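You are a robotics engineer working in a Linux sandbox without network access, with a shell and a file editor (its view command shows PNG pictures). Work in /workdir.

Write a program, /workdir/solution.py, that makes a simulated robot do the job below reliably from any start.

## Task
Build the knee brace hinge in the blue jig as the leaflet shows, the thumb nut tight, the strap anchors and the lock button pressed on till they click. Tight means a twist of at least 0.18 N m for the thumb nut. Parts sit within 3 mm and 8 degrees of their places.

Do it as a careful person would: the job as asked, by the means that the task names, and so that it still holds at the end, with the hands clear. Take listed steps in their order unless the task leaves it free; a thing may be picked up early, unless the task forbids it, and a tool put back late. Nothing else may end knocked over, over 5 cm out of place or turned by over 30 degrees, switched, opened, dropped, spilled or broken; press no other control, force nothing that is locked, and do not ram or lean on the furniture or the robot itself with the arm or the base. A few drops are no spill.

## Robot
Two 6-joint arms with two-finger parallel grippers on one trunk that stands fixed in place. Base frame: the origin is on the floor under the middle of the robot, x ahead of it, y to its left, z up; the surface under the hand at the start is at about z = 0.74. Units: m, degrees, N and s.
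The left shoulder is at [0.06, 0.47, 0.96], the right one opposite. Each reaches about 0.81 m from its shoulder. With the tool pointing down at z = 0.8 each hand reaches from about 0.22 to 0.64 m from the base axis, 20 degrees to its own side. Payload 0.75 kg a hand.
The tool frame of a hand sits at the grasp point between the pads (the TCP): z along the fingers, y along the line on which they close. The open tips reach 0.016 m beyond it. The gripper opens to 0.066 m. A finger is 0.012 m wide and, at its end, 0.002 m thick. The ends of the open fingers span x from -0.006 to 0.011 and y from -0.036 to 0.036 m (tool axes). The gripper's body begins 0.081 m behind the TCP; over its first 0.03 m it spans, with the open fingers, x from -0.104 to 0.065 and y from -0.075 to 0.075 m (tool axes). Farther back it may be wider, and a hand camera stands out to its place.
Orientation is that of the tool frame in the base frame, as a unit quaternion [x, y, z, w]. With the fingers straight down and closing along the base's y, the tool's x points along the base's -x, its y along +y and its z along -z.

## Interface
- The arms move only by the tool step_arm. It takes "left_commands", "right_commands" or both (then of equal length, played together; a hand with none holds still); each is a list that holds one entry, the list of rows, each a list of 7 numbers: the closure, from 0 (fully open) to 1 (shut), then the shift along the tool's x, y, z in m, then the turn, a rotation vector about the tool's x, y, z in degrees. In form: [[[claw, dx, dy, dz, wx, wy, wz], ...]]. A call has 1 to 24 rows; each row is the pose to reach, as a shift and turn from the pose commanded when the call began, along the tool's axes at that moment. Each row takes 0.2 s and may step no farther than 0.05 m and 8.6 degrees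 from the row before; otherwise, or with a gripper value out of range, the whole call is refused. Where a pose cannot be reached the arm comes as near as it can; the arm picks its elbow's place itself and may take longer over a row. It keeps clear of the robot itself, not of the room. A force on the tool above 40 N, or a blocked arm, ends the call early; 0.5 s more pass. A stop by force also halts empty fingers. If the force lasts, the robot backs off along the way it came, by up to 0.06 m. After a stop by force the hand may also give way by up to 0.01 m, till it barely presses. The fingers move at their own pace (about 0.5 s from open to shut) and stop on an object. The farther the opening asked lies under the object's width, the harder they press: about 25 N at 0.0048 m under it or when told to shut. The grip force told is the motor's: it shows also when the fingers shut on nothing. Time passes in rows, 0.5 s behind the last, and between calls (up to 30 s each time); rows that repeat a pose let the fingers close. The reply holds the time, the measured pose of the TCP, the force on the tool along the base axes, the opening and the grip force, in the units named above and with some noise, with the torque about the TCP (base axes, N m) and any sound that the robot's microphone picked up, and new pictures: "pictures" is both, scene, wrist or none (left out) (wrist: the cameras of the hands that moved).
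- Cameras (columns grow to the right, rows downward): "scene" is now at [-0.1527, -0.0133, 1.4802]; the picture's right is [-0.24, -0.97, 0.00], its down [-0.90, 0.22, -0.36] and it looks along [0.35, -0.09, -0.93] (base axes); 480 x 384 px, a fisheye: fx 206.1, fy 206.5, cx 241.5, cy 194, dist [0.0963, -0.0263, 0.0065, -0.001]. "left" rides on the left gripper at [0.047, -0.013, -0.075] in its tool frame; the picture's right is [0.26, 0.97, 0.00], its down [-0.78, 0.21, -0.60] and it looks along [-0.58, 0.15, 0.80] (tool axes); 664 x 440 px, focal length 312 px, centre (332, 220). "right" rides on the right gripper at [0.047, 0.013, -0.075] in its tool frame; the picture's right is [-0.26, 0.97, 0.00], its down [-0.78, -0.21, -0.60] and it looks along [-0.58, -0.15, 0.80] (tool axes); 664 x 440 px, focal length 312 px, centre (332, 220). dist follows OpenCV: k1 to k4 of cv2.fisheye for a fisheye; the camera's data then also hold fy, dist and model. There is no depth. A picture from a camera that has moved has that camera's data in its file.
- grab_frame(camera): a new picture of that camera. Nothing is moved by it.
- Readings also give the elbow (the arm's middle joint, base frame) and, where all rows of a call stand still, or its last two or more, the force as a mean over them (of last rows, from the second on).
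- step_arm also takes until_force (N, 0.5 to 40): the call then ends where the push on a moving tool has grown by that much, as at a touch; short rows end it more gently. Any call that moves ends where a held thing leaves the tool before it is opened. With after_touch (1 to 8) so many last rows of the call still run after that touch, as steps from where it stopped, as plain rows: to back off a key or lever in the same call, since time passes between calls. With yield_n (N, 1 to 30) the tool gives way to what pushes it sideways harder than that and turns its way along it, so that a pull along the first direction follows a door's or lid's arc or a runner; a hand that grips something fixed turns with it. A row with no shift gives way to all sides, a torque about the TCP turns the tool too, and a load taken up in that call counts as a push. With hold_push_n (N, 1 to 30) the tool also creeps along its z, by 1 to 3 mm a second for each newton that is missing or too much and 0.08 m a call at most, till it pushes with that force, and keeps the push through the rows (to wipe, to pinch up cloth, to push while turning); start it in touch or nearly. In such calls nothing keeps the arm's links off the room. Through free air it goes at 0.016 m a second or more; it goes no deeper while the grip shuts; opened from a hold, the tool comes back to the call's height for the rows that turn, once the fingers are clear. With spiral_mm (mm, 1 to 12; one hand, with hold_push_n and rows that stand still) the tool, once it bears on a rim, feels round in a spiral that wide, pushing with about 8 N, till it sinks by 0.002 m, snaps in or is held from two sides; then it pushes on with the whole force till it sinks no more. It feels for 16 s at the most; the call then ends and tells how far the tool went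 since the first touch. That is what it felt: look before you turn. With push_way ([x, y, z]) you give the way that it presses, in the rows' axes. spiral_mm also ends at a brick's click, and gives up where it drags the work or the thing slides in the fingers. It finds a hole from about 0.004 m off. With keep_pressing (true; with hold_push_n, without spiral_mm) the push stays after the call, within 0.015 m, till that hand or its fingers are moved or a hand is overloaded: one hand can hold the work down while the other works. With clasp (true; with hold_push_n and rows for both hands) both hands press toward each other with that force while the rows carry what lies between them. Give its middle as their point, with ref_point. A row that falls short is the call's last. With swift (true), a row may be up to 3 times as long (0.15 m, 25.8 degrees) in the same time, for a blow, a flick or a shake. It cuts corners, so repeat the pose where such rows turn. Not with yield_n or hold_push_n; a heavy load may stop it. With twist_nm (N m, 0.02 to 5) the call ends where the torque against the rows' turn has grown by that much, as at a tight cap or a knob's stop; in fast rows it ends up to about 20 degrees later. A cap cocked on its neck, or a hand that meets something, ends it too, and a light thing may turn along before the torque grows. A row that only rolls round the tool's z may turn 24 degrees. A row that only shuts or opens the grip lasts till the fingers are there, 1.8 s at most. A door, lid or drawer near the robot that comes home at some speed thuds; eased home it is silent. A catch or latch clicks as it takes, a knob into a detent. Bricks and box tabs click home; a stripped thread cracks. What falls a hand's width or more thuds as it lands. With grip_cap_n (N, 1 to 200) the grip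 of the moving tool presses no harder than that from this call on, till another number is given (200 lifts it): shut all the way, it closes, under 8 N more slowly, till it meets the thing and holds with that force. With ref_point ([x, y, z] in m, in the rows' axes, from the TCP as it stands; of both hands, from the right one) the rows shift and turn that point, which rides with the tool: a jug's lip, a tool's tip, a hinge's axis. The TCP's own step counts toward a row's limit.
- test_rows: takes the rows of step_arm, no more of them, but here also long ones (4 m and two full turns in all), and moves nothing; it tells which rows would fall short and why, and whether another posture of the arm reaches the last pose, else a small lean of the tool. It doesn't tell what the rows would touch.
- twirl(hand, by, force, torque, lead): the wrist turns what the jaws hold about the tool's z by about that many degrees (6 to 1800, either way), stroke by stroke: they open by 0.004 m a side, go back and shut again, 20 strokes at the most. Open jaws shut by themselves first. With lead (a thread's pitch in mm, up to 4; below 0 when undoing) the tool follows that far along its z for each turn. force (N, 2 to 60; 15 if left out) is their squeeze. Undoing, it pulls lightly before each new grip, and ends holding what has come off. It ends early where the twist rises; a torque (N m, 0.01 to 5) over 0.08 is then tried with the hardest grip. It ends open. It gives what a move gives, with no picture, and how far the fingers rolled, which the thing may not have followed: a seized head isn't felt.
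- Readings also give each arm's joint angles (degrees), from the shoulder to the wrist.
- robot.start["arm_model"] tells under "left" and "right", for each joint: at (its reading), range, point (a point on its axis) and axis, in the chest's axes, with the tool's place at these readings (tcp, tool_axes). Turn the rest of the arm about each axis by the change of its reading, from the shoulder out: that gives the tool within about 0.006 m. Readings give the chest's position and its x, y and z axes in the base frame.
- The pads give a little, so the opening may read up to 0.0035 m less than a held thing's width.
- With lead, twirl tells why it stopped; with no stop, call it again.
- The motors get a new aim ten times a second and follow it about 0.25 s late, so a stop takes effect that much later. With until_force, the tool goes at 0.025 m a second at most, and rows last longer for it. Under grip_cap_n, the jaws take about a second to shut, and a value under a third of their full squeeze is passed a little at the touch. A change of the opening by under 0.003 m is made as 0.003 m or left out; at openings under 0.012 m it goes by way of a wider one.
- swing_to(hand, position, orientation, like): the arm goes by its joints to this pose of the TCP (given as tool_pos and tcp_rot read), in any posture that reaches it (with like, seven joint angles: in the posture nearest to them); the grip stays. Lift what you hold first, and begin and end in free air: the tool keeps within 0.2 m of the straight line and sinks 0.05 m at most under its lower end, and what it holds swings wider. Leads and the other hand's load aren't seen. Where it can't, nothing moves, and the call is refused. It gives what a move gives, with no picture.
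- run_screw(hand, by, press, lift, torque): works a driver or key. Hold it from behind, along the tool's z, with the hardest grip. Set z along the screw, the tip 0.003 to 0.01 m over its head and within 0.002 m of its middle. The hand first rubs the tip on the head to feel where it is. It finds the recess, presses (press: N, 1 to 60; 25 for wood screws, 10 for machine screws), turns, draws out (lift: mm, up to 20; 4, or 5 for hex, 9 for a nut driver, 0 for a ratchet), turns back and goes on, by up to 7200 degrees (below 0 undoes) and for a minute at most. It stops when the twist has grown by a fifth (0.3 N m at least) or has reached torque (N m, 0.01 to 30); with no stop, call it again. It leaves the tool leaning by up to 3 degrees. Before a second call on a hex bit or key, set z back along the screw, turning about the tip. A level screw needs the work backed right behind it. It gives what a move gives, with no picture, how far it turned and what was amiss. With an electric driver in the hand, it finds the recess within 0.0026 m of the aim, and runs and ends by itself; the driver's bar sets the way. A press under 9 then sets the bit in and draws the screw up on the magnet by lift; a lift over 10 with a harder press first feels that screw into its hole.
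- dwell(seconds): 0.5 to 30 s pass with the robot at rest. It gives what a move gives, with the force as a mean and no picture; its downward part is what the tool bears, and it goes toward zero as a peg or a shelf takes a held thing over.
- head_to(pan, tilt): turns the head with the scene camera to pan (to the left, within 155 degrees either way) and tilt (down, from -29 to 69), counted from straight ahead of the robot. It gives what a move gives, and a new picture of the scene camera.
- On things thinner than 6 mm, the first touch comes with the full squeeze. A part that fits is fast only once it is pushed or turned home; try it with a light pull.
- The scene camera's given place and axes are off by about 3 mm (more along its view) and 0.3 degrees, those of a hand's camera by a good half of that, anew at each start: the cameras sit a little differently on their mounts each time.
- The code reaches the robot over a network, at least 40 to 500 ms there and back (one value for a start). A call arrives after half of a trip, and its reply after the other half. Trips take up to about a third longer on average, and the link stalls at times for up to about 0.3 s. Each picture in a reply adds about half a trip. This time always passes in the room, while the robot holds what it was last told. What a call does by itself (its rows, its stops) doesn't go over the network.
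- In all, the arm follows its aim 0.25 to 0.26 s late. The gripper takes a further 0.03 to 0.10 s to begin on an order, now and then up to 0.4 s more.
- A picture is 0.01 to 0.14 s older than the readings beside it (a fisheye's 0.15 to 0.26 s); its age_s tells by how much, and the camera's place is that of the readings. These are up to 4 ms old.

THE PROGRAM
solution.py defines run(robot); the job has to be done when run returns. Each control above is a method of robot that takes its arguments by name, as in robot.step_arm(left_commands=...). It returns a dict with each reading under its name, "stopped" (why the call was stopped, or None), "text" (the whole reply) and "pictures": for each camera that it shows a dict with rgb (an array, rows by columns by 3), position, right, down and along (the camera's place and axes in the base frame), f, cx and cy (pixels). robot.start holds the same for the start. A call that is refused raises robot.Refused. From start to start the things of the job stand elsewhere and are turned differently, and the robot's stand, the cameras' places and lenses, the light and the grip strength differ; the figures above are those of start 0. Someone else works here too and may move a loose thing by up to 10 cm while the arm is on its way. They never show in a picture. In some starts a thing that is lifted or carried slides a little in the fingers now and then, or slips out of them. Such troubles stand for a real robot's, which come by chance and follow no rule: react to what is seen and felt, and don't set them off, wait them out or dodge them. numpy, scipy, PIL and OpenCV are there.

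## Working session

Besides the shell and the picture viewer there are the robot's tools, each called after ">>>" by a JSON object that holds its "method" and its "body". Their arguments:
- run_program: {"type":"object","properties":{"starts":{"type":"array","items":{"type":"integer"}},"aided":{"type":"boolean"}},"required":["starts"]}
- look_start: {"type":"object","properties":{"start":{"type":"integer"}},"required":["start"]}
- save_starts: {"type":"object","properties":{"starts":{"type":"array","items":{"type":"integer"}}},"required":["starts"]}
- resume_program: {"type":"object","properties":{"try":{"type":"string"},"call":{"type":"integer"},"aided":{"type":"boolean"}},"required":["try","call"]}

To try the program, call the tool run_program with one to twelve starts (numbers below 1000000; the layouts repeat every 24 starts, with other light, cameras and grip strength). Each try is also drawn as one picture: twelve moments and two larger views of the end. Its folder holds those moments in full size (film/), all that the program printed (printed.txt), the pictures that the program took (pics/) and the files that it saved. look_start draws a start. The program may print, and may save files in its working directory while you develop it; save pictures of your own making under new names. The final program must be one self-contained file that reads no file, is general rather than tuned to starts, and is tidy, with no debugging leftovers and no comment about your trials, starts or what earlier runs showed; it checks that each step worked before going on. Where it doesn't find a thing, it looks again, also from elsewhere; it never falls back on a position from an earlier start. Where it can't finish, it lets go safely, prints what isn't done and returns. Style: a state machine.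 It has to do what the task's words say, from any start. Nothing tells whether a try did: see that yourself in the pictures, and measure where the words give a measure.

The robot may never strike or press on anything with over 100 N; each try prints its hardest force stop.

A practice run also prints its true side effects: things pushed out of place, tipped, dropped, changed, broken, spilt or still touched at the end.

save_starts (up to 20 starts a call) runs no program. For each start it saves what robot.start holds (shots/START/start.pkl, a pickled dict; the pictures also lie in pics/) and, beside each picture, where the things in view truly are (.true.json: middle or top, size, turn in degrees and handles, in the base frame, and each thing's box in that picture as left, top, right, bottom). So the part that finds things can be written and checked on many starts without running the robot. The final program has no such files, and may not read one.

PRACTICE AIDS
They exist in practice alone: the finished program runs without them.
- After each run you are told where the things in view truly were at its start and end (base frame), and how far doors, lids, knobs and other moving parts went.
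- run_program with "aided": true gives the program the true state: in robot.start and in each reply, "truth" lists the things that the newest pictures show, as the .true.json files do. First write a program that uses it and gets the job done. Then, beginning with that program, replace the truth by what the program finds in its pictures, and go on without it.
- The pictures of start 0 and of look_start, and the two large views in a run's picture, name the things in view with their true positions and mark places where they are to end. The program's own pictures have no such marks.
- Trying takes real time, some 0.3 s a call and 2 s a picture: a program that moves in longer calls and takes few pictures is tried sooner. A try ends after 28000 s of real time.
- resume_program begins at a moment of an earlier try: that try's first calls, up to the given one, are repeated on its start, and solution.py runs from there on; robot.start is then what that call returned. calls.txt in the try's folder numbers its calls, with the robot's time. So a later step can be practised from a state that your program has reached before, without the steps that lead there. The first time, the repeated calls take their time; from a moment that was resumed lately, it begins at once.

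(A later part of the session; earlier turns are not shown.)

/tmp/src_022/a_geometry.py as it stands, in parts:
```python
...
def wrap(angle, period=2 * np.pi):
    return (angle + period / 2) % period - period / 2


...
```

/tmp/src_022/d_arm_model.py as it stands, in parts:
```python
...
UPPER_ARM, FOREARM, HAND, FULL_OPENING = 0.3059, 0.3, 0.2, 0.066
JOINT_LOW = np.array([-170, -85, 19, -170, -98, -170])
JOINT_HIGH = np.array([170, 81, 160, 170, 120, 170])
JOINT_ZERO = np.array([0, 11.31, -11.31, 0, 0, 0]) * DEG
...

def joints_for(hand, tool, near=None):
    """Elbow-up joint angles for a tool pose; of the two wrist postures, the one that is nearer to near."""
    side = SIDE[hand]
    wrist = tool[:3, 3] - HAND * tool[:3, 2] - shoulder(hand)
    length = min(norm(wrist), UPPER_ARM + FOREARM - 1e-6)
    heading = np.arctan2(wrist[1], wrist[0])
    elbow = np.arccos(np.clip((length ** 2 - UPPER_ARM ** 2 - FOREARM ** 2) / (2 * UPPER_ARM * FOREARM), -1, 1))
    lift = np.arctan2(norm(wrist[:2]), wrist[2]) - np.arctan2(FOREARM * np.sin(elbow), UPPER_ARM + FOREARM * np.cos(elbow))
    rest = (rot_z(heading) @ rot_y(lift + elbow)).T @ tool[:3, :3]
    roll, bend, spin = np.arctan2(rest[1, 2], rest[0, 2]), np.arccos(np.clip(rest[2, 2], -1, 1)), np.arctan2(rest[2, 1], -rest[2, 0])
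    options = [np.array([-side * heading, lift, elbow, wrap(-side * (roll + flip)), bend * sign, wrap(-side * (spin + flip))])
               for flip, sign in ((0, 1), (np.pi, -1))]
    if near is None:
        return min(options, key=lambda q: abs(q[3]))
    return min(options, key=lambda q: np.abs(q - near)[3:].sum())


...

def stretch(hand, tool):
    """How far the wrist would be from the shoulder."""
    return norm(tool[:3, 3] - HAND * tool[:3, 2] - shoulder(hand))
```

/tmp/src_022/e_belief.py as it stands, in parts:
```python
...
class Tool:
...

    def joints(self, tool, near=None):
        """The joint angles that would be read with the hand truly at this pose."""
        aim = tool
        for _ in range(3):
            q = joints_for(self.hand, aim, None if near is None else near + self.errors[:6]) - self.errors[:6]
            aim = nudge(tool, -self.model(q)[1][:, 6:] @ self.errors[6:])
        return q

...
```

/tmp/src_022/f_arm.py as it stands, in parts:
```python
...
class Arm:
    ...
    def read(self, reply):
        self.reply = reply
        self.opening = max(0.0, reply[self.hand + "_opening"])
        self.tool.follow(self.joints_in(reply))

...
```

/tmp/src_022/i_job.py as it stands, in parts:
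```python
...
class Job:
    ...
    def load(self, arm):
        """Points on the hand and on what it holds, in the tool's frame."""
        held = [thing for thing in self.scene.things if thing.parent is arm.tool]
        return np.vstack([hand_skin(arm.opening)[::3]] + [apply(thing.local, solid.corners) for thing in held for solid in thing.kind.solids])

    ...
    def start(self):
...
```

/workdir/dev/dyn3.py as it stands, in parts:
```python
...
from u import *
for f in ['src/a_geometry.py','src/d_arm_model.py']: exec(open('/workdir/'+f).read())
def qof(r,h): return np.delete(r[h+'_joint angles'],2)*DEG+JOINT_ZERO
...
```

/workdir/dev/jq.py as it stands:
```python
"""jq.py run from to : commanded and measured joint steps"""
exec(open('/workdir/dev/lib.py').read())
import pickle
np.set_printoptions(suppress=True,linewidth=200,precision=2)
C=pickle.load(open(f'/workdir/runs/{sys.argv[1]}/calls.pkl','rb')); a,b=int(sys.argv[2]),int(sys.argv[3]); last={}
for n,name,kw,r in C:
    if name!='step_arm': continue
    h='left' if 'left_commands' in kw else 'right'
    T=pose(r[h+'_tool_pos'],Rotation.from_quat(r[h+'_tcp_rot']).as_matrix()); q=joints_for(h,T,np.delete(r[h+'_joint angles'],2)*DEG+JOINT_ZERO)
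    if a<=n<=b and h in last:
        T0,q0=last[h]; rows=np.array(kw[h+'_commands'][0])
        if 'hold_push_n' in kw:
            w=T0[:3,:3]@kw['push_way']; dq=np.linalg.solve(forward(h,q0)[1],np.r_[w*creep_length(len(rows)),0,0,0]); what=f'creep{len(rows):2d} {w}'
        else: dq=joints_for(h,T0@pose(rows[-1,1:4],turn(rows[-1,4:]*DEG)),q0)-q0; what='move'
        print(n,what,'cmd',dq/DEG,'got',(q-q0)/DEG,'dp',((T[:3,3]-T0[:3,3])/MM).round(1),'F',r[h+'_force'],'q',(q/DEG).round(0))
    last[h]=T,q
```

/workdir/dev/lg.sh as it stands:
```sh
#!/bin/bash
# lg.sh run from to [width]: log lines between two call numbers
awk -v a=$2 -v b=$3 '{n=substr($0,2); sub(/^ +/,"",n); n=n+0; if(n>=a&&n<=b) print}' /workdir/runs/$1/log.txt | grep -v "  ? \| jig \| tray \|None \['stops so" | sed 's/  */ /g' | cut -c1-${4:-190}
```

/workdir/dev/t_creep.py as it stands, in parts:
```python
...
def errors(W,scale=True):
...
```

```bash
cd /workdir; grep -H "left the tool" runs/0{17,24}_start*/log.txt | cut -c1-170; ls runs/024_start0; cat dev/t_plan.py; cat dev/brief.py; nproc; free -g
```

```text
runs/017_start0/log.txt:[151  225.9]     ! step_arm stopped in row 2 (left hand): the held thing left the tool; the commanded pose is now the measured one ['stopped in ro
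runs/017_start0/log.txt:[165  246.3]     ! step_arm stopped in row 2 (left hand): the held thing left the tool; the commanded pose is now the measured one ['stopped in ro
runs/017_start0/log.txt:[175  260.6]     ! step_arm stopped in row 2 (left hand): the held thing left the tool; the commanded pose is now the measured one ['stopped in ro
runs/017_start0/log.txt:[183  273.8]     ! step_arm stopped in row 2 (left hand): the held thing left the tool; the commanded pose is now the measured one ['stopped in ro
runs/017_start3/log.txt:[121  208.2]     ! step_arm stopped in row 2 (left hand): the held thing left the tool; the commanded pose is now the measured one ['stopped in ro
runs/024_start1/log.txt:[ 62   92.5]     ! step_arm stopped in row 5 (left hand): the held thing left the tool; the commanded pose is now the measured one ['stopped in ro
runs/024_start1/log.txt:[416  546.6]     ! step_arm stopped in row 5 (left hand): the held thing left the tool; the commanded pose is now the measured one ['stopped in ro
runs/024_start2/log.txt:[ 48   84.1]     ! step_arm stopped in row 5 (left hand): the held thing left the tool; the commanded pose is now the measured one ['stopped in ro
runs/024_start2/log.txt:[142  236.6]     ! step_arm stopped in row 5 (right hand): the held thing left the tool; the commanded pose is now the measured one ['stopped in r
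runs/024_start4/log.txt:[309  443.0]     ! step_arm stopped in row 5 (left hand): the held thing left the tool; the commanded pose is now the measured one ['stops so far:
runs/024_start4/log.txt:[803 1313.2]     ! step_arm stopped in row 24 (left hand): the held thing left the tool; the commanded pose is now the measured one ['stops so far
calls.pkl
calls.txt
film
film.png
log.txt
ov
pics
printed.txt
snap
solution.py
from lib import *
FX=pickle.load(open('dev/fixtures.pkl','rb'))
NM={'padded cuff':'cuff','round knee pad':'pad','hinge hub':'hub','thumb nut':'nut','lock button':'button','strap anchor':'anchor'}
first=int(sys.argv[1])
hd=lambda T:np.arctan2(T[1,2],T[0,2])/DEG
for s in map(int,sys.argv[2:]):
    t0=time.time(); d=pickle.load(open(f'shots/{s}/start.pkl','rb')); sc=Scene(Fake(d)); c=np.eye(6)*1e-6
    jig=sc.add('jig',None,FX[s][0],c,c); tray=sc.add('tray',None,FX[s][1],c,c); A=sc.arms.values()
    for n,*at in TRAY_PLACES: sc.add(n,tray,pose(np.array(at)*MM),c,c)
    for t in truth(s):
        if t['name'] in NM:
            P=pose([*t['centre'][:2],.74],rot_z((t['yaw']+90)*DEG)); sc.add(NM[t['name']],None,P@pose([-.0075*(t['name']=='hinge hub'),0,0]),c,c)
    placed={}; out=[f'{jig.world()[:2,3].round(3)} {yaw_of(jig.world())/DEG:.0f}']
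    for k,st in enumerate(STEPS):
        seat=jig.world()@pose(apply(placed[st.on].local if st.on in placed else pose([0,NESTS[st.on][0]*MM if st.name=='anchor' else 0,0]),[st.x*MM,st.y*MM,0])*[1,1,0]+[0,0,st.z*MM])
        cand=[p for p in sc.things if p.name==st.name and p.parent is not jig]
        if not cand:
            cand=[sc.add(st.name,None,pose([.62,.33*(-1 if st.name in('nut','button') or k>17 else 1),.74]),c,c)]; out.append('?')
        if k<first: p=cand[0]; p.put(jig,inverse(jig.world())@seat,c,c); placed[k]=p; continue
        R=lambda p:Relief([o for o in sc.things if o is not p])
        ok=[x for x in [(plan_move(A,R(p),p.kind,p.world(),seat,st.fall*MM),p) for p in cand] if x[0]]
        if not ok:
            p=cand[0]; pl=plan_relay(A,R(p),p.kind,p.world(),seat,st.fall*MM,[tray.world()@sp for sp in RELAY_SPOTS])
            if pl:
                out.append(f'relay:{pl.arm.hand[0]} c{pl.cost:.0f} t{180-tilt_of(pl.hold)/DEG:.0f} sk{pl.skew/DEG:.0f}'); p.put(None,pl.seat,c,c); ok=[(plan_move(A,R(p),p.kind,p.world(),seat,st.fall*MM),p)]
        if not ok: out.append(f'{st.name[:5]}:NONE'); p=cand[0]; p.put(jig,inverse(jig.world())@seat,c,c); placed[k]=p; continue
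        pl,p=min(ok,key=lambda x:x[0].cost)
        out.append(f'{st.name[:5]}:{pl.arm.hand[0]} c{pl.cost:.0f} t{180-tilt_of(pl.hold)/DEG:.0f} {hd(pl.start@pl.hold):.0f}>{hd(pl.seat@pl.hold):.0f} d{pl.drop/MM:.0f}')
        if st.name=='nut':
            sk=plan_stroke(A,R(p),seat); out.append(f'stroke {sk.arm.hand[0]} t{180-tilt_of(sk.hold)/DEG:.0f} {sk.angle/DEG:.0f}')
        if st.name in('button','anchor'):
            t1=time.time(); pr=plan_press(A,R(p),seat); out.append(f'press {pr.arm.hand[0]} t{180-tilt_of(pr.hold)/DEG:.0f} h{hd(seat@pr.hold):.0f} {time.time()-t1:.1f}s' if pr else 'NOPRESS')
        p.put(jig,inverse(jig.world())@seat,c,c); placed[k]=p
    print(s,round(time.time()-t0),' | '.join(out))
"""brief.py run : one line per step"""
import sys,re
for run in sys.argv[1:]:
    print('#',run)
    L=[l for l in open(f'/workdir/runs/{run}/log.txt').read().splitlines() if "None ['stops so far" not in l]
    cur=None;out='';t0=0
    for l in L:
        m=re.match(r'\[\s*(\d+)\s+([\d.]+)\] (.*)',l)
        if not m: print(l); continue
        n,t,s=int(m[1]),float(m[2]),m[3]
        if s.startswith('== '):
            st=s.split()[1]; k=int(s.split()[3])
            if k!=cur:
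                if out: print(f'{cur:2d} {t-t0:4.0f}s',out)
                cur=k;out=f'@{n}';t0=t
            if st in('search','recover','set_down','give_up','report','withdraw','reach_nut','press'): out+=f' {st.upper()}@{n}'
        elif s.startswith('plan'): p=s.split(); i=p.index('cost'); out+=f' | {" ".join(p[1:i-1])} {p[i-1][0].upper()} t{p[i+3]} d{p[i+5]}'+(' relay' if 'True' in s else '')+' '
        elif s.startswith('  hover'): out+='h'
        elif s.startswith('  grasp'): out+='G'
        elif s.startswith('  entered'): out+='E'
        elif s.startswith('sits'): out+=' sits'+re.sub(r'\s+',' ',s[s.index('['):]).replace('tilt ','t').replace('turned ','y')
        elif s.startswith('    !'): out+=' !'+('force' if 'force' in s else 'left' if 'left the' in s else 'click' if 'click' in s else 'thud' if 'thud' in s else s[6:60])+f'@{n}'
        elif s.startswith('  turned'): out+='.'
        elif s.startswith('clicked'): out+=' '+s
    print(f'{cur:2d} {t-t0:4.0f}s',out)
2
               total        used        free      shared  buff/cache   available
Mem:               3           0           3           0           0           3
Swap:              0           0           0
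```

```bash
cd /workdir; python3 dev/brief.py 024_start0 024_start1 024_start2 024_start7 | cut -c1-200
```

```text
# 024_start0
 0   58s @0 | cuff L t15 d0.0  SEARCH@13 | cuff L t15 d0.0 hGhE sits[ 0.9 -0.3 0. ] t0.3 y0.3
 1   36s @36 | cuff L t39 d0.0 hhGhE sits[0.8 0.6 0. ] t0.4 y0.1
 2   38s @62 | cuff R t43 d0.0 hGhE sits[ 0.8 -0.4 0.1] t0.3 y0.6
 3   34s @87 | cuff R t15 d0.0 hGhE sits[ 0.7 -0.4 -0. ] t0.4 y0.1
 4   39s @111 | pad L t43 d8.4 hGhE sits[ 0.2 -0.2 -0.1] t0.4 y0.0
 5   36s @136 | hub L t39 d0.0 hGhE sits[-0.5 0.3 -0.2] t0.3 y0.1
 6   35s @158 | washer L t39 d6.0 hhGhE sits[ 0.1 0.6 -0. ] t0.1 y0.0
 7  590s @184 | thigh bar L t27 d0.0 hGhhhhhEhhhhhEEEhhhEEEhhEEEhEEEhEEEhhhhhEEEhhEEE SET_DOWN@395h | thigh bar L t27 d0.0 hhGhhhEEEhhhhhEhhEEEhhhhhE SEARCH@530 SEARCH@539 GIVE_UP@575 WITHDRAW@575 REP
# 024_start1
 0   76s @0 | cuff L t15 d0.0 hGhE sits[ 0.3 -0.5 -0.1] t0.3 y0.3
 1   58s @50 | cuff L t15 d0.0 hG !left@62 RECOVER@62 SEARCH@64 | cuff L t39 d0.0 hhGhE sits[2. 0.1 0.1] t0.4 y0.0
 2   36s @92 | cuff R t43 d0.0 hGhE sits[ 0.8 -0.4 0.1] t0.3 y0.1
 3   34s @117 | cuff R t15 d0.0 hGhhE sits[0.4 0. 0.1] t0.5 y0.0
 4   34s @144 | pad L t43 d8.4 hGhE sits[0.6 0.1 0. ] t0.4 y0.0
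 5  257s @166 | hub L t39 d0.0 hGhhEEEhhEEEhhEhEEEhhhEEEhhEhEhE SET_DOWN@321h | hub L t39 d0.0 hGhhhEEE sits[-0.5 0. -0.2] t0.2 y0.2
 6   36s @378 | washer L t39 d6.0 hGhhE sits[-0. 0.3 -0.1] t0.1 y0.0
 7  226s @405 | thigh bar L t23 d0.0 hG !left@416 RECOVER@416 SEARCH@418 | thigh bar L t23 d0.0 hhhhhG | thigh bar L t23 d0.0 hhhhhG | thigh bar L t23 d0.0 hhhhhG | thigh bar L t23 d0.0 hhhhhG | thigh
# 024_start2
 0   66s @0 | cuff L t15 d0.0 hGhhE sits[ 0.5 -0.2 -0.2] t0.3 y0.3
 1   93s @37 | cuff L t19 d0.0 hG !left@48 RECOVER@48 SEARCH@50 | cuff L t19 d0.0 hhhGhhE sits[ 1.2 -0.4 0.1] t0.2 y0.0
 2   51s @96 | cuff R t39 d0.0 hGhhE sits[ 0.8 -0.4 0. ] t0.3 y0.3
 3   79s @125 | cuff R t15 d0.0 hhG !left@142 RECOVER@142 SEARCH@144 | cuff R t15 d0.0 hhGhE sits[ 1. 0.4 -0.1] t0.3 y0.3
 4   42s @177 | pad L t43 d8.4 hGhE sits[ 0.3 0.9 -0.1] t0.3 y0.0
 5   44s @200 | hub L t39 d0.0 hGhhE sits[-0.1 0.6 -0.1] t0.2 y0.2
 6   36s @224 | washer L t39 d6.0 hGhE sits[ 0.4 0.4 -0. ] t0.1 y0.0
 7  253s @246 | thigh bar L t23 d0.0 hGhhhhhEEEhhhhhE SEARCH@331 SEARCH@334 GIVE_UP@370 WITHDRAW@370 REPORT@372
# 024_start7
 0   80s @0 | cuff L t15 d0.0 hGhhE sits[ 0.4 0.2 -0. ] t0.3 y0.4
 1   35s @54 | cuff L t15 d0.0 hGhhE sits[ 1.6 -0.7 0.1] t0.2 y0.1
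 2   38s @82 | cuff R t43 d0.0 hGhE sits[ 0.9 -0.1 0.1] t0.3 y0.6
 3   91s @109 SEARCH@109 | cuff R t15 d0.0 hGhE sits[ 0.4 -0.4 -0.1] t0.3 y0.2
 4   59s @169 | pad L t51 d0.0 hG RECOVER@178 SEARCH@180 | pad L t39 d6.2 hGhE sits[ 0.6 0.1 -0. ] t0.4 y0.0
 5   32s @205 | hub L t43 d0.0 hGhE sits[-0.6 0.2 -0.1] t0.3 y0.1
 6   33s @227 | washer L t39 d5.9 hGhhE sits[-0.1 0.1 -0.1] t0.1 y0.0
 7  562s @253 | thigh bar L t23 d0.0 hGhEEEhhhEEEhhhhEEEhhhhEEEhhEEEhhEEEhhhEEEhhhhEEE SET_DOWN@486hhh | thigh bar L t23 d0.0 hhG | thigh bar L t23 d0.0 hhhhhG | thigh bar L t23 d0.0 hhhG | thigh bar 
```

```bash
cd /workdir; cat > /tmp/s.py <<'E'
import pickle,numpy as np
for run,n in (('024_start1',62),('024_start1',416),('024_start2',48),('024_start2',142),('024_start4',309),('024_start7',178)):
    C={c[0]:c for c in pickle.load(open(f'runs/{run}/calls.pkl','rb'))}
    print(run,n)
    for k in range(n-1,n+3):
        _,name,kw,r=C[k]
        h='left' if 'left_commands' in kw else 'right'
        if name!='step_arm': continue
        rows=kw[h+'_commands'][0]
        print('  ',k,len(rows),rows[-1],r['t'],r[h+'_tool_pos'],r[h+'_opening'],r[h+'_gripper_force'],(r['stopped'] or '')[:40], [l for l in r['text'].split('\n') if 'sound' in l.lower() or 'thud' in l])
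E
python3 /tmp/s.py; cat runs/024_start1/printed.txt | head -20; dev/lg.sh 024_start1 410 430 200
```

```text
024_start1 62
   61 5 [1.0, -0.0155, 0.0006, -0.0464, -0.27, -1.1, -0.32] 90.8 [0.4494, 0.4725, 0.8037] 0.0491 32.3  []
   62 19 [1.0, -0.1415, -0.357, 0.0067, 0.62, -0.6, -4.37] 92.5 [0.4724, 0.4444, 0.815] 0.0 23.6 stopped in row 5 (left hand): the held t []
   63 2 [0.696969696969697, 0.0, 0.0, 0.0, 0.0, 0.0, 0.0] 93.7 [0.4722, 0.4446, 0.8149] 0.02 0.1  []
   64 5 [0.696969696969697, -0.0222, 0.0042, -0.0328, -0.46, -2.23, -0.31] 95.3 [0.4796, 0.4448, 0.8444] 0.02 0.1  []
024_start1 416
   415 2 [1.0, 0.0, 0.0, 0.0, 0.0, 0.0, 0.0] 545.0 [0.4367, 0.1952, 0.7687] 0.0209 33.0  []
   416 5 [1.0, -0.014, 0.0082, -0.042, -1.29, -0.33, -0.07] 546.6 [0.4363, 0.1952, 0.8003] 0.0 25.2 stopped in row 5 (left hand): the held t []
   417 2 [0.696969696969697, 0.0, 0.0, 0.0, 0.0, 0.0, 0.0] 547.8 [0.436, 0.1958, 0.8001] 0.02 0.1  []
   418 7 [0.696969696969697, -0.0512, 0.0129, -0.125, -1.25, -0.83, 0.29] 549.8 [0.4382, 0.1923, 0.9256] 0.02 0.0  []
024_start2 48
   47 2 [1.0, 0.0, 0.0, 0.0, 0.0, 0.0, 0.0] 82.3 [0.422, 0.445, 0.7602] 0.0492 28.7  []
   48 5 [1.0, -0.0164, -0.0068, -0.0406, 0.82, -0.78, 0.27] 84.1 [0.4226, 0.4444, 0.7955] 0.0 21.9 stopped in row 5 (left hand): the held t []
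   49 2 [0.696969696969697, 0.0, 0.0, 0.0, 0.0, 0.0, 0.0] 85.7 [0.4218, 0.4439, 0.7953] 0.02 0.1  []
   50 5 [0.696969696969697, -0.016, -0.0089, -0.0314, 1.48, -1.16, -0.14] 87.6 [0.4267, 0.443, 0.8237] 0.02 0.1  []
024_start2 142
   141 2 [1.0, 0.0, 0.0, 0.0, 0.0, 0.0, 0.0] 234.7 [0.4602, -0.3159, 0.7615] 0.0491 28.9  []
   142 5 [1.0, -0.0145, 0.0073, -0.0465, -0.91, -0.99, -0.51] 236.6 [0.46, -0.3156, 0.8] 0.0 22.1 stopped in row 5 (right hand): the held  []
   143 2 [0.696969696969697, 0.0, 0.0, 0.0, 0.0, 0.0, 0.0] 238.0 [0.4595, -0.3157, 0.7999] 0.02 0.0  []
   144 5 [0.696969696969697, -0.0195, 0.0054, -0.0316, -1.45, -2.09, 0.19] 239.8 [0.4661, -0.3147, 0.8265] 0.02 0.0  []
024_start4 309
   308 2 [1.0, 0.0, 0.0, 0.0, 0.0, 0.0, 0.0] 441.6 [0.4496, 0.1775, 0.7697] 0.0211 26.8  []
   309 5 [1.0, -0.0161, 0.0057, -0.0439, -1.18, -0.33, -0.03] 443.0 [0.4491, 0.1772, 0.8055] 0.0 21.0 stopped in row 5 (left hand): the held t []
   310 2 [0.696969696969697, 0.0, 0.0, 0.0, 0.0, 0.0, 0.0] 444.2 [0.4486, 0.1767, 0.8057] 0.0201 0.0  []
   311 5 [0.696969696969697, -0.0239, 0.0069, -0.0392, -2.32, -1.28, 0.39] 445.9 [0.4514, 0.1734, 0.8406] 0.0201 0.1  []
024_start7 178
   177 2 [1.0, 0.0, 0.0, 0.0, 0.0, 0.0, 0.0] 257.4 [0.6437, 0.324, 0.7611] 0.0509 4.4  []
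   178 5 [1.0, -0.0338, -0.0, -0.023, 0.0, -0.47, -0.01] 259.5 [0.6443, 0.3236, 0.7882] 0.0462 5.2  []
   179 2 [0.20909090909090922, 0.0, 0.0, 0.0, 0.0, 0.0, 0.0] 260.5 [0.6438, 0.3239, 0.7878] 0.0522 0.2  []
   180 5 [0.20909090909090922, -0.0209, -0.0013, -0.0162, -0.18, 0.49, -0.12] 262.1 [0.6433, 0.3245, 0.8165] 0.0522 0.2  []
Not done: thigh bar, washer, calf bar, washer, plate, green pin, red pin, nut, button, anchor, anchor, anchor, anchor
placed 7 t 756.7 calls 523 cpu 28
[410 540.5] glide: miss [-2.8 0.7 6.8] [-0.1 0. 0.2] F [-1. -2. 1.] open 34.1
[411 541.5] glide: miss [-0.8 0.3 3.6] [-0.2 -0.1 -0. ] F [-2. -2. 0.] open 34.1
[412 542.3] glide: miss [-0.5 0.3 2.5] [-0.2 -0.1 0. ] F [-2. -2. 1.] open 34.1
[413 543.1] glide: miss [0.4 0.2 1.5] [-0.1 -0.1 0. ] F [-1. -1. 2.] open 34.1
[414 543.9] glide: miss [0.6 0.5 0.1] [ 0. -0.1 -0. ] F [-1. -1. 1.] open 34.1
[414 543.9] grasp: miss [0.6 0.5 0.1] [ 0. -0.1 -0. ] F [-1. -1. 1.] open 34.1
[415 545.0] opening 20.9 of 22
[416 546.6] ! step_arm stopped in row 5 (left hand): the held thing left the tool; the commanded pose is now the measured one ['stopped in row 5 (left hand): the held thing left the tool; the commande
[416 546.6] == recover step 7 cpu 23 at 01:04:54
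[418 549.8] == search step 7 cpu 23 at 01:04:58
[420 554.6] left thigh bar 0.98 n163 d [ 0.8 2.8 -0.2 -0. -0. 0.4] s 2 | seen [435.1 51.1 757.7] true [0.439, 0.159] foot 0.758 yaw -91.0 tilt 0
[420 554.6] == choose step 7 cpu 24 at 01:05:07
[420 554.6] plan thigh bar left cost 5.0 tilt 23 drop 0.0 relay False skew 0
[420 554.6] == pick step 7 cpu 24 at 01:05:07
[422 560.5] left thigh bar 0.98 n101 d [-0.6 0.2 -0.2 0. -0. -0.2] s 3 | seen [434.4 50.8 757.7] true [0.439, 0.159] foot 0.758 yaw -91.0 tilt 0
[423 565.0] hover: miss [ 6.5 3.3 110. ] [ 0.5 -1.3 -0.4] F [ 1. -1. 1.] open 33.9
[424 565.0] left thigh bar 0.96 n93 d [-0.4 0.1 -0.3 0.1 -0.1 -0.1] s 2 | seen [434.4 50.8 757.5] true [0.439, 0.159] foot 0.758 yaw -91.0 tilt 0
[425 568.6] hover: miss [ 5.4 1.7 108.2] [ 0.4 -0.8 -0.7] F [ 0. -1. 2.] open 33.9
[426 572.0] hover: miss [ 5.2 0.2 107.4] [-0.1 -0.6 -0.4] F [-1. -1. 0.] open 33.9
[427 572.0] left thigh bar 0.96 n101 d [-0.2 0. -0.1 0. -0. -0.1] s 1 | seen [434.4 50.8 757.7] true [0.439, 0.159] foot 0.758 yaw -91.0 tilt 0
[428 575.7] hover: miss [ 5.9 1.7 108.7] [ 0.3 -1.2 -0.6] F [-0. -0. 0.] open 33.9
[429 579.1] hover: miss [ 5.1 1.3 107.9] [ 0.4 -0.7 -0.6] F [ 1. -1. 0.] open 33.9
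[430 580.1] glide: miss [ 5.7 2.5 105.2] [ 0.7 -0.8 -0.6] F [1. 0. 0.] open 33.9
```

```bash
cd /workdir; dev/lg.sh 024_start0 0 22 190 | grep -v "jig\|tray"; echo; dev/lg.sh 024_start7 0 30 190 | grep -v "jig\|tray"; python3 - <<'E'
import json
for s in (7,0):
    d=json.load(open(f'/workdir/shots/{s}/pics/000_scene.true.json'))
    T=d.get('things',d) if isinstance(d,dict) else d
    print([(t['name'],t['centre'][:2],t['yaw']) for t in T if 'cuff' in t['name'] or 'anchor' in t['name']])
E
```

```text
[ 0 0.0] == start step 0 cpu 0 at 00:47:54
[ 3 4.9] == survey step 0 cpu 1 at 00:48:03
[ 7 12.7] + anchor [ 0.679 -0.333 0.74 ] 2 d [-0.8 -0.1 0.7 0.1 0.1 0. ] s 0
[ 7 12.7] + anchor [ 0.574 -0.38 0.74 ] 6 d [-0.6 -0. 0.8 -0. 0.1 -0. ] s 0
[ 7 12.7] + nut [ 0.658 -0.272 0.74 ] 8 d [-1.3 -0.5 1.2 0. -0.1 0.6] s 0 | seen [ 657.1 -272.8 741.2] true [0.656, -0.278] foot 0.74 yaw -113.0 tilt 0
[ 7 12.7] + cuff [ 0.462 -0.319 0.74 ] 4 d [-0. -0.1 0.1 -0.2 -0.1 -0. ] s 0 | seen [ 462.4 -318.8 740.2] true [0.462, -0.322] foot 0.74 yaw -86.0 tilt 0
[ 7 12.7] + cuff [ 0.51 -0.469 0.74 ] 18 d [-0.2 0.1 0.3 0.3 0.1 0. ] s 0 | seen [ 510.1 -468.7 740.4] true [0.509, -0.473] foot 0.74 yaw -72.0 tilt 0
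[ 7 12.7] + button [ 0.773 -0.345 0.74 ] 154 d [-1.2 -0.1 0.7 0.1 -0. 1.2] s 0 | seen [ 772.1 -344.7 740.7] true [0.771, -0.35] foot 0.74 yaw -117.0 tilt 0
[ 11 21.7] + anchor [0.579 0.451 0.74 ] 34 d [-0.6 -0.2 0.6 -0.2 0. -0. ] s 0 | seen [578.7 451. 740.6] true [0.579, 0.451] foot 0.74 yaw -55.0 tilt 0
[ 11 21.7] + cuff [0.415 0.426 0.74 ] 161 d [-0. -0. 0.2 0.1 0. 0. ] s 0 | seen [414.6 426.1 740.2] true [0.417, 0.427] foot 0.74 yaw -110.0 tilt 0
[ 11 21.7] + pad [0.658 0.335 0.74 ] 2 d [-1.6 0.3 1.4 0.2 0.3 -1.1] s 0 | seen [656.4 335.2 741.4] true [0.657, 0.335] foot 0.74 yaw -87.0 tilt 0
[ 11 21.7] + cuff [0.405 0.331 0.74 ] 158 d [-0.2 0.2 0.9 0.4 0.4 -0.1] s 1 | seen [404.4 330.8 740.9] true [0.406, 0.33] foot 0.74 yaw -112.0 tilt 0
[ 11 21.7] + hub [0.678 0.427 0.74 ] 0 d [-2.1 -0.3 1.8 -0.1 -0.2 -0.1] s 0 | seen [675.9 427. 741.8] true [0.684, 0.426] foot 0.74 yaw -90.0 tilt 0
[ 11 21.7] + anchor [0.569 0.363 0.74 ] 11 d [-0.4 0.1 0.6 0. -0.4 0.1] s 0 | seen [568.7 363.1 740.5] true [0.57, 0.363] foot 0.74 yaw -79.0 tilt 0
[ 11 21.7] missing []
[ 11 21.7] == choose step 0 cpu 5 at 00:48:34
[ 11 21.7] plan cuff left cost 2.2 tilt 15 drop 0.0 relay False skew 0
[ 11 21.7] == pick step 0 cpu 5 at 00:48:35
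[ 13 27.2] left cuff 0.09 n18 d [-17.5 11.5 -0.2 -0.1 0.1 2.2] s 227 | seen [388.2 341.6 739.8] true [0.467, 0.329] foot 0.74 yaw -113.0 tilt 0
[ 13 27.2] == search step 0 cpu 5 at 00:48:43
[ 15 30.7] left cuff 0.16 n17 d [20.5 12.2 0.4 0.1 -0. 5.5] s 515 | seen [426.5 342.2 740.5] true [0.467, 0.329] foot 0.74 yaw -113.0 tilt 0
[ 15 30.7] + cuff [0.465 0.33 0.74 ] 158 d [-0.1 -0. 0. -0.1 0.2 0. ] s 0 | seen [465.4 329.7 740. ] true [0.467, 0.329] foot 0.74 yaw -113.0 tilt 0
[ 15 30.7] == choose step 0 cpu 6 at 00:48:48
[ 15 30.7] plan cuff left cost 1.4 tilt 15 drop 0.0 relay False skew 0
[ 15 30.7] == pick step 0 cpu 6 at 00:48:48
[ 17 34.4] left cuff 0.99 n230 d [-0.3 0. 0.1 0. -0.1 0.2] s 1 | seen [465.8 329.5 740.1] true [0.467, 0.329] foot 0.74 yaw -113.0 tilt 0
[ 18 37.2] hover: miss [0.1 0.6 9.7] [-0.2 -0.2 0.3] F [-1. -1. 1.] open 61.9
[ 19 37.2] left cuff 0.98 n182 d [-0.1 0.2 0. -0.2 -0.1 0.1] s 2 | seen [466.3 329.5 740. ] true [0.467, 0.329] foot 0.74 yaw -113.0 tilt 0
[ 20 38.5] glide: miss [0.9 0.3 7.8] [-0.1 -0.3 0.1] F [-1. -0. 1.] open 61.9
[ 21 39.5] glide: miss [0.7 0.6 4.4] [-0.1 -0.3 0.1] F [-0. -1. 1.] open 61.9
[ 22 40.5] glide: miss [0.5 0.5 0.9] [-0.1 -0.2 0.1] F [-1. -1. 1.] open 61.9
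[ 22 40.5] grasp: miss [0.5 0.5 0.9] [-0.1 -0.2 0.1] F [-1. -1. 1.] open 61.9

[ 0 0.0] == start step 0 cpu 0 at 00:47:55
[ 3 4.7] == survey step 0 cpu 1 at 00:48:03
[ 7 12.2] + cuff [ 0.449 -0.446 0.74 ] -0 d [-0.1 0. 0.1 0.1 0.1 -0. ] s 0 | seen [ 448.9 -445.5 740.1] true [0.445, -0.442] foot 0.74 yaw -90.0 tilt 0
[ 7 12.2] + anchor [ 0.602 -0.348 0.74 ] -3 d [ 0. 0. -0.1 0. 0.1 0. ] s 0
[ 7 12.2] + anchor [ 0.629 -0.454 0.74 ] 2 d [-0. -0. 0. -0.2 0.1 -0. ] s 0
[ 7 12.2] + button [ 0.703 -0.439 0.74 ] 31 d [-1.1 0.2 0.9 0. -0.1 0.4] s 0 | seen [ 701.8 -439. 740.9] true [0.698, -0.433] foot 0.74 yaw -58.0 tilt 0
[ 7 12.2] + nut [ 0.772 -0.297 0.74 ] 4 d [-4.8 -1. 2.9 0. -0. 2.5] s 0 | seen [ 766.9 -298.2 742.9] true [0.764, -0.292] foot 0.74 yaw -62.0 tilt 0
[ 11 21.0] + anchor [0.551 0.424 0.74 ] 163 d [ 0.2 0.1 -0.3 0.2 0.1 0.1] s 0 | seen [551.6 424.4 739.7] true [0.551, 0.423] foot 0.74 yaw -107.0 tilt 0
[ 11 21.0] + cuff [0.454 0.394 0.74 ] 7 d [-0.4 -0. 0.9 -0.1 0.5 -0. ] s 1 | seen [454.1 393.9 740.9] true [0.456, 0.393] foot 0.74 yaw -84.0 tilt 0
[ 11 21.0] + pad [0.653 0.32 0.74 ] 2 d [-0.2 0.1 0.2 0.2 0.4 -1.2] s 0 | seen [652.8 320.2 740.2] true [0.653, 0.318] foot 0.74 yaw -81.0 tilt 0
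[ 11 21.0] + cuff [0.432 0.319 0.74 ] 1 d [ 0.1 -0.1 -0.3 0.2 -0.2 0.1] s 0 | seen [432. 319.2 739.7] true [0.433, 0.318] foot 0.74 yaw -89.0 tilt 0
[ 11 21.0] + anchor [0.526 0.3 0.74 ] 19 d [ 0.4 -0.2 -0.6 -0.1 -0.1 -0. ] s 0 | seen [526.8 299.5 739.4] true [0.527, 0.298] foot 0.74 yaw -71.0 tilt 0
[ 11 21.0] + hub [0.781 0.381 0.74 ] 28 d [-2.7 0.1 1.7 0.2 0.1 0.2] s 0 | seen [778.6 381.5 741.7] true [0.785, 0.383] foot 0.74 yaw -62.0 tilt 0
[ 27 47.5] missing ['cuff']
[ 27 47.5] == choose step 0 cpu 8 at 00:49:14
[ 27 47.5] plan cuff left cost 1.7 tilt 15 drop 0.0 relay False skew 0
[ 27 47.5] == pick step 0 cpu 8 at 00:49:14
[ 29 52.3] left cuff 0.99 n235 d [-0.2 -0.5 -0.2 -0. -0.1 0.1] s 1 | seen [429. 317.5 739.8] true [0.433, 0.318] foot 0.74 yaw -89.0 tilt 0
[ 30 54.9] hover: miss [-3. -0.2 9.4] [-0.1 -0.2 -0.1] F [-1. 1. 0.] open 62.0
[('padded cuff', [0.433, 0.318], -89.0), ('padded cuff', [0.456, 0.393], -84.0), ('padded cuff', [0.398, -0.326], -82.0), ('padded cuff', [0.445, -0.442], -90.0)]
[('padded cuff', [0.406, 0.33], -112.0), ('padded cuff', [0.417, 0.427], -110.0), ('padded cuff', [0.462, -0.322], -86.0), ('padded cuff', [0.509, -0.473], -72.0), ('strap anchor', [0.57, 0.363], -79.0)]
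```

```bash
cd /workdir; grep "? cuff" runs/024_start7/log.txt | head -30; cat dev/lg.sh; cat dev/zoom.py | head -20; ls runs/024_start7/ov | head -20 | tr '\n' ' '; python3 dev/zoom.py 024_start7 2 1 0 0 664 440 7 13 17 21
```

```text
[  7   12.2]   ? cuff [ 0.448 -0.444] score 0.92 support 0.98 n85 plain 1.00
[  7   12.2]   ? cuff [ 0.404 -0.328] score 0.84 support 0.97 n70 plain 0.77
[  7   12.2]   ? cuff [ 0.488 -0.62 ] score 0.74 support 0.37 n36 plain 1.00
[  7   12.2]   ? cuff [ 0.424 -0.44 ] score 0.70 support 0.12 n12 plain 1.00
[  7   12.2]   ? cuff [ 0.628 -0.448] score 0.53 support 0.13 n6 plain 1.00
[ 11   21.0]   ? cuff [0.456 0.396] score 0.86 support 0.98 n105 plain 1.00
[ 11   21.0]   ? cuff [0.432 0.324] score 0.81 support 0.98 n80 plain 0.86
[ 11   21.0]   ? cuff [0.432 0.4  ] score 0.61 support 0.09 n9 plain 1.00
[ 11   21.0]   ? cuff [0.404 0.32 ] score 0.61 support 0.12 n14 plain 0.85
[ 11   21.0]   ? cuff [0.768 0.38 ] score 0.52 support 0.21 n12 plain 1.00
[ 13   25.4]   ? cuff [ 0.704 -0.604] score 0.58 support 0.00 n0 plain 0.82
[ 13   25.4]   ? cuff [ 0.708 -0.628] score 0.50 support 0.03 n1 plain 0.99
[ 13   25.4]   ? cuff [ 0.832 -0.432] score 0.48 support 0.05 n4 plain 1.00
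[ 13   25.4]   ? cuff [ 0.728 -0.608] score 0.47 support 0.02 n1 plain 1.00
[ 13   25.4]   ? cuff [ 0.68  -0.608] score 0.46 support 0.02 n1 plain 0.71
[ 15   28.8]   ? cuff [0.448 0.632] score 0.54 support 0.00 n0 plain 0.79
[ 15   28.8]   ? cuff [0.728 0.636] score 0.52 support 0.00 n0 plain 0.88
[ 15   28.8]   ? cuff [0.704 0.632] score 0.46 support 0.00 n0 plain 0.73
[ 15   28.8]   ? cuff [0.472 0.632] score 0.45 support 0.00 n0 plain 0.94
[ 15   28.8]   ? cuff [0.424 0.632] score 0.43 support 0.01 n1 plain 0.44
[ 17   32.0]   ? cuff [ 0.716 -0.612] score 0.59 support 0.09 n10 plain 0.99
[ 17   32.0]   ? cuff [ 0.676 -0.604] score 0.56 support 0.05 n6 plain 0.85
[ 17   32.0]   ? cuff [ 0.696 -0.624] score 0.49 support 0.21 n22 plain 0.86
[ 17   32.0]   ? cuff [ 0.828 -0.436] score 0.49 support 0.08 n6 plain 1.00
[ 17   32.0]   ? cuff [ 0.672 -0.628] score 0.46 support 0.06 n5 plain 0.79
[ 19   35.3]   ? cuff [0.84  0.232] score 0.56 support 0.07 n4 plain 0.84
[ 19   35.3]   ? cuff [0.828 0.252] score 0.50 support 0.11 n9 plain 0.90
[ 19   35.3]   ? cuff [0.708 0.636] score 0.50 support 0.00 n0 plain 0.74
[ 19   35.3]   ? cuff [0.68  0.632] score 0.47 support 0.01 n1 plain 0.71
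[ 19   35.3]   ? cuff [0.812 0.236] score 0.44 support 0.03 n2 plain 0.78
#!/bin/bash
# lg.sh run from to [width]: log lines between two call numbers
awk -v a=$2 -v b=$3 '{n=substr($0,2); sub(/^ +/,"",n); n=n+0; if(n>=a&&n<=b) print}' /workdir/runs/$1/log.txt | grep -v "  ? \| jig \| tray \|None \['stops so" | sed 's/  */ /g' | cut -c1-${4:-190}
"""zoom.py run cols scale x0 y0 x1 y1 n... (raw=1 env for plain pictures) -> /tmp/a.png"""
import sys,glob,cv2,numpy as np
r=glob.glob(f'/workdir/runs/{sys.argv[1]}*')[0] if not sys.argv[1].startswith('/') else sys.argv[1]
cols=int(sys.argv[2]); s=float(sys.argv[3]); x0,y0,x1,y1=map(int,sys.argv[4:8]); ims=[]
for n in sys.argv[8:]:
    im=cv2.imread(f'{r}/ov/{int(n):03d}.jpg')
    if im is None: continue
    im=cv2.resize(im[y0:y1,x0:x1],None,fx=s,fy=s,interpolation=cv2.INTER_CUBIC); cv2.putText(im,n,(4,16),0,.6,(0,255,255),2); ims.append(im)
while len(ims)%cols: ims.append(ims[0]*0)
cv2.imwrite('/tmp/a.png',np.vstack([np.hstack(ims[i:i+cols]) for i in range(0,len(ims),cols)]))
005.jpg 007.jpg 009.jpg 011.jpg 013.jpg 015.jpg 017.jpg 019.jpg 021.jpg 023.jpg 025.jpg 027.jpg 029.jpg 031.jpg 040.jpg 042.jpg 050.jpg 054.jpg 056.jpg 058.jpg 
```

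View /tmp/a.png

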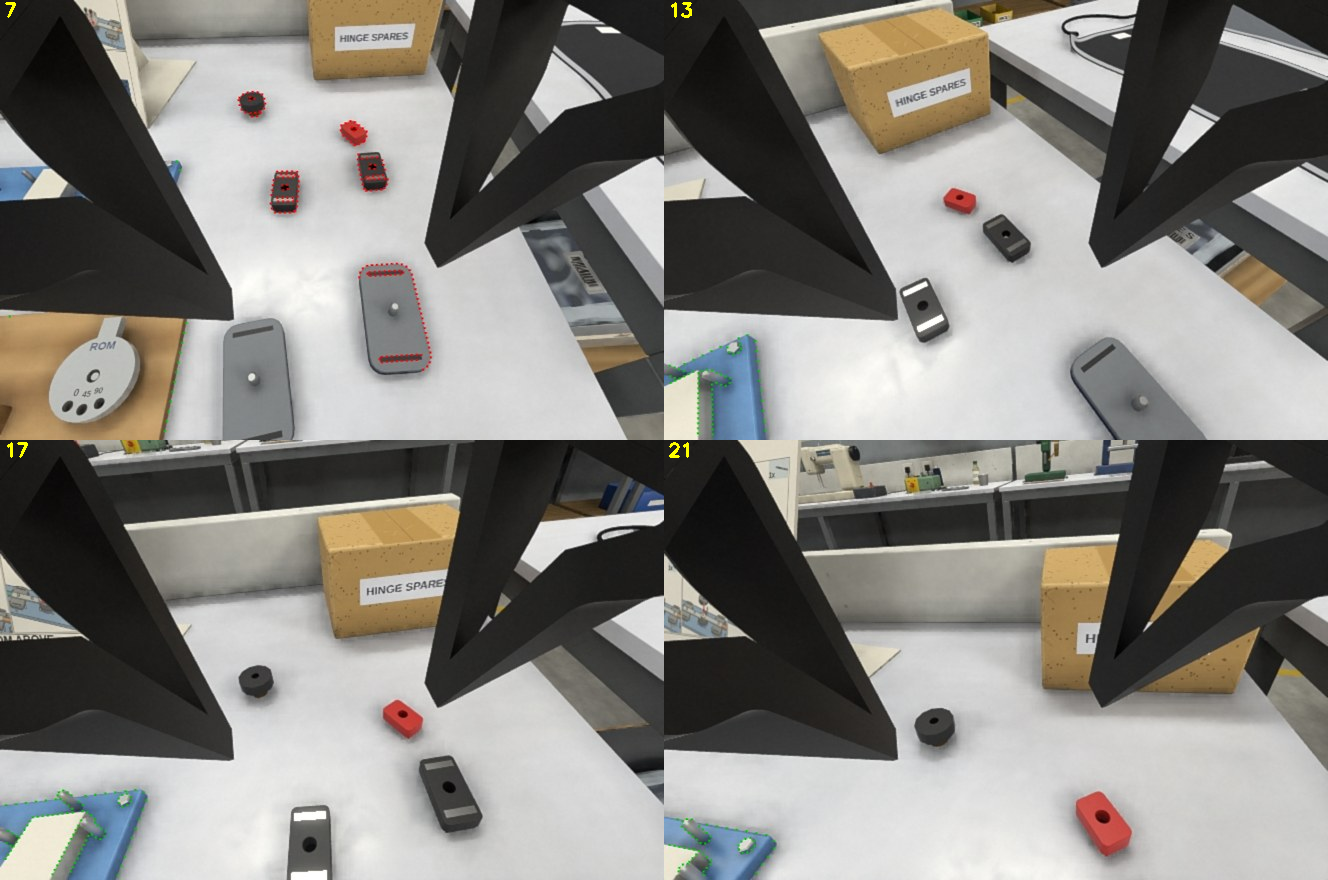

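```bash
cd /workdir; cp -r src /tmp/src_024; python3 - <<'E'
import re
def sub(f,a,b,n=1):
    s=open(f).read(); assert s.count(a)>=1,(f,a); assert n!=1 or s.count(a)==1,(f,a,s.count(a)); open(f,'w').write(s.replace(a,b))
f='src/d_arm_model.py'
sub(f,'''JOINT_LOW = np.array([-170, -85, 19, -170, -98, -170])
JOINT_HIGH = np.array([170, 81, 160, 170, 120, 170])''','''# The joint angles that plans keep within. The wrist stays bent one way: the arm can't follow a path through straight.
JOINT_LOW = np.array([-170, -85, 19, -140, 15, -165])
JOINT_HIGH = np.array([170, 81, 160, 140, 120, 165])''')
sub(f,'''def joints_for(hand, tool, near=None):
    """Elbow-up joint angles for a tool pose; of the two wrist postures, the one that is nearer to near."""''','''def joints_for(hand, tool):
    """The joint angles for a tool pose, with the elbow up and the wrist bent the usual way."""''')
sub(f,'''    options = [np.array([-side * heading, lift, elbow, wrap(-side * (roll + flip)), bend * sign, wrap(-side * (spin + flip))])
               for flip, sign in ((0, 1), (np.pi, -1))]
    if near is None:
        return min(options, key=lambda q: abs(q[3]))
    return min(options, key=lambda q: np.abs(q - near)[3:].sum())
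''','''    return np.array([-side * heading, lift, elbow, -side * roll, bend, -side * spin])
''')
s=open(f).read(); s=s[:s.index('\n\ndef stretch')]; open(f,'w').write(s)
f='src/e_belief.py'
sub(f,'def joints(self, tool, near=None):','def joints(self, tool):')
sub(f,'joints_for(self.hand, aim, None if near is None else near + self.errors[:6]) - self.errors[:6]','joints_for(self.hand, aim) - self.errors[:6]')
E
tail -5 src/d_arm_model.py; grep -n "joints(\|joints_for\|stretch" src/*.py dev/rp.py dev/lib.py dev/jq.py| cut -c1-170; python3 - <<'E'
import pickle
d=pickle.load(open('/workdir/shots/0/start.pkl','rb'))
for j in d['arm_model']['left']['joints'] if 'joints' in d['arm_model']['left'] else [d['arm_model']['left']]: print(j)
E
```

```text
    return rot_z(heading) @ rot_y(-tilt) @ np.diag([-1.0, 1.0, -1.0])


def heading_to(hand, point):
    return np.arctan2(point[1] - shoulder(hand)[1], point[0] - shoulder(hand)[0])
src/d_arm_model.py:37:def joints_for(hand, tool):
src/e_belief.py:124:    def joints(self, tool):
src/e_belief.py:128:            q = joints_for(self.hand, aim) - self.errors[:6]
src/f_arm.py:5:# The last stretch down to a goal: its height, and how much it slants.
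src/f_arm.py:71:        return joints_for(self.hand, tool, np.delete(reply[self.hand + "_joint angles"], 2) * DEG + JOINT_ZERO)
src/f_arm.py:89:        q = self.tool.joints(tool)
src/f_arm.py:145:                q = self.tool.joints(nudge(start, step * share), q)
src/f_arm.py:157:            q = self.tool.joints(nudge(swivelled(goal, centre, (share - 1) * angle), start * (1 - share)), q)
src/f_arm.py:168:        q = self.tool.joints(goal, self.tool.q)
src/f_arm.py:212:        end = self.tool.joints(goal, start * [1, 1, 1, 0.5, 1, 0.5])
src/h_plan.py:42:        q = (joints_for(arm.hand, raised(tool, height)) - arm.tool.errors[:6]) / DEG
dev/jq.py:9:    T=pose(r[h+'_tool_pos'],Rotation.from_quat(r[h+'_tcp_rot']).as_matrix()); q=joints_for(h,T,np.delete(r[h+'_joint angles'],2)*DEG+JOINT_ZERO)
dev/jq.py:14:        else: dq=joints_for(h,T0@pose(rows[-1,1:4],turn(rows[-1,4:]*DEG)),q0)-q0; what='move'
{'at': [51.09, 12.69, 0.0, 73.02, 0.02, 95.54, 50.81], 'range': [[-175.0, 175.0], [-104.0, 70.0], [0.0, 0.0], [2.0, 178.0], [-175.0, 175.0], [-105.0, 126.0], [-175.0, 175.0]], 'point': [[0.06, 0.47, -0.0481], [0.06, 0.47, 0.0], [0.06, 0.47, 0.0], [0.1379, 0.3735, 0.2796], [0.2632, 0.2183, 0.2946], [0.3258, 0.1408, 0.3021], [0.3243, 0.1425, 0.1974]], 'axis': [[0.0, 0.0, -1.0], [0.7781, 0.6282, 0.0], [0.0, 0.0, 0.0], [0.7781, 0.6282, 0.0], [-0.6264, 0.7759, -0.0749], [0.7781, 0.6281, -0.0004], [0.014, -0.0167, 0.9998]], 'slides': [False, False, False, False, False, False, False], 'tcp': [0.3231, 0.1441, 0.1024], 'tool_axes': [[-0.9999, 0.004, 0.0133], [0.0042, 0.9999, 0.0166], [-0.0132, 0.0167, -0.9998]]}
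```

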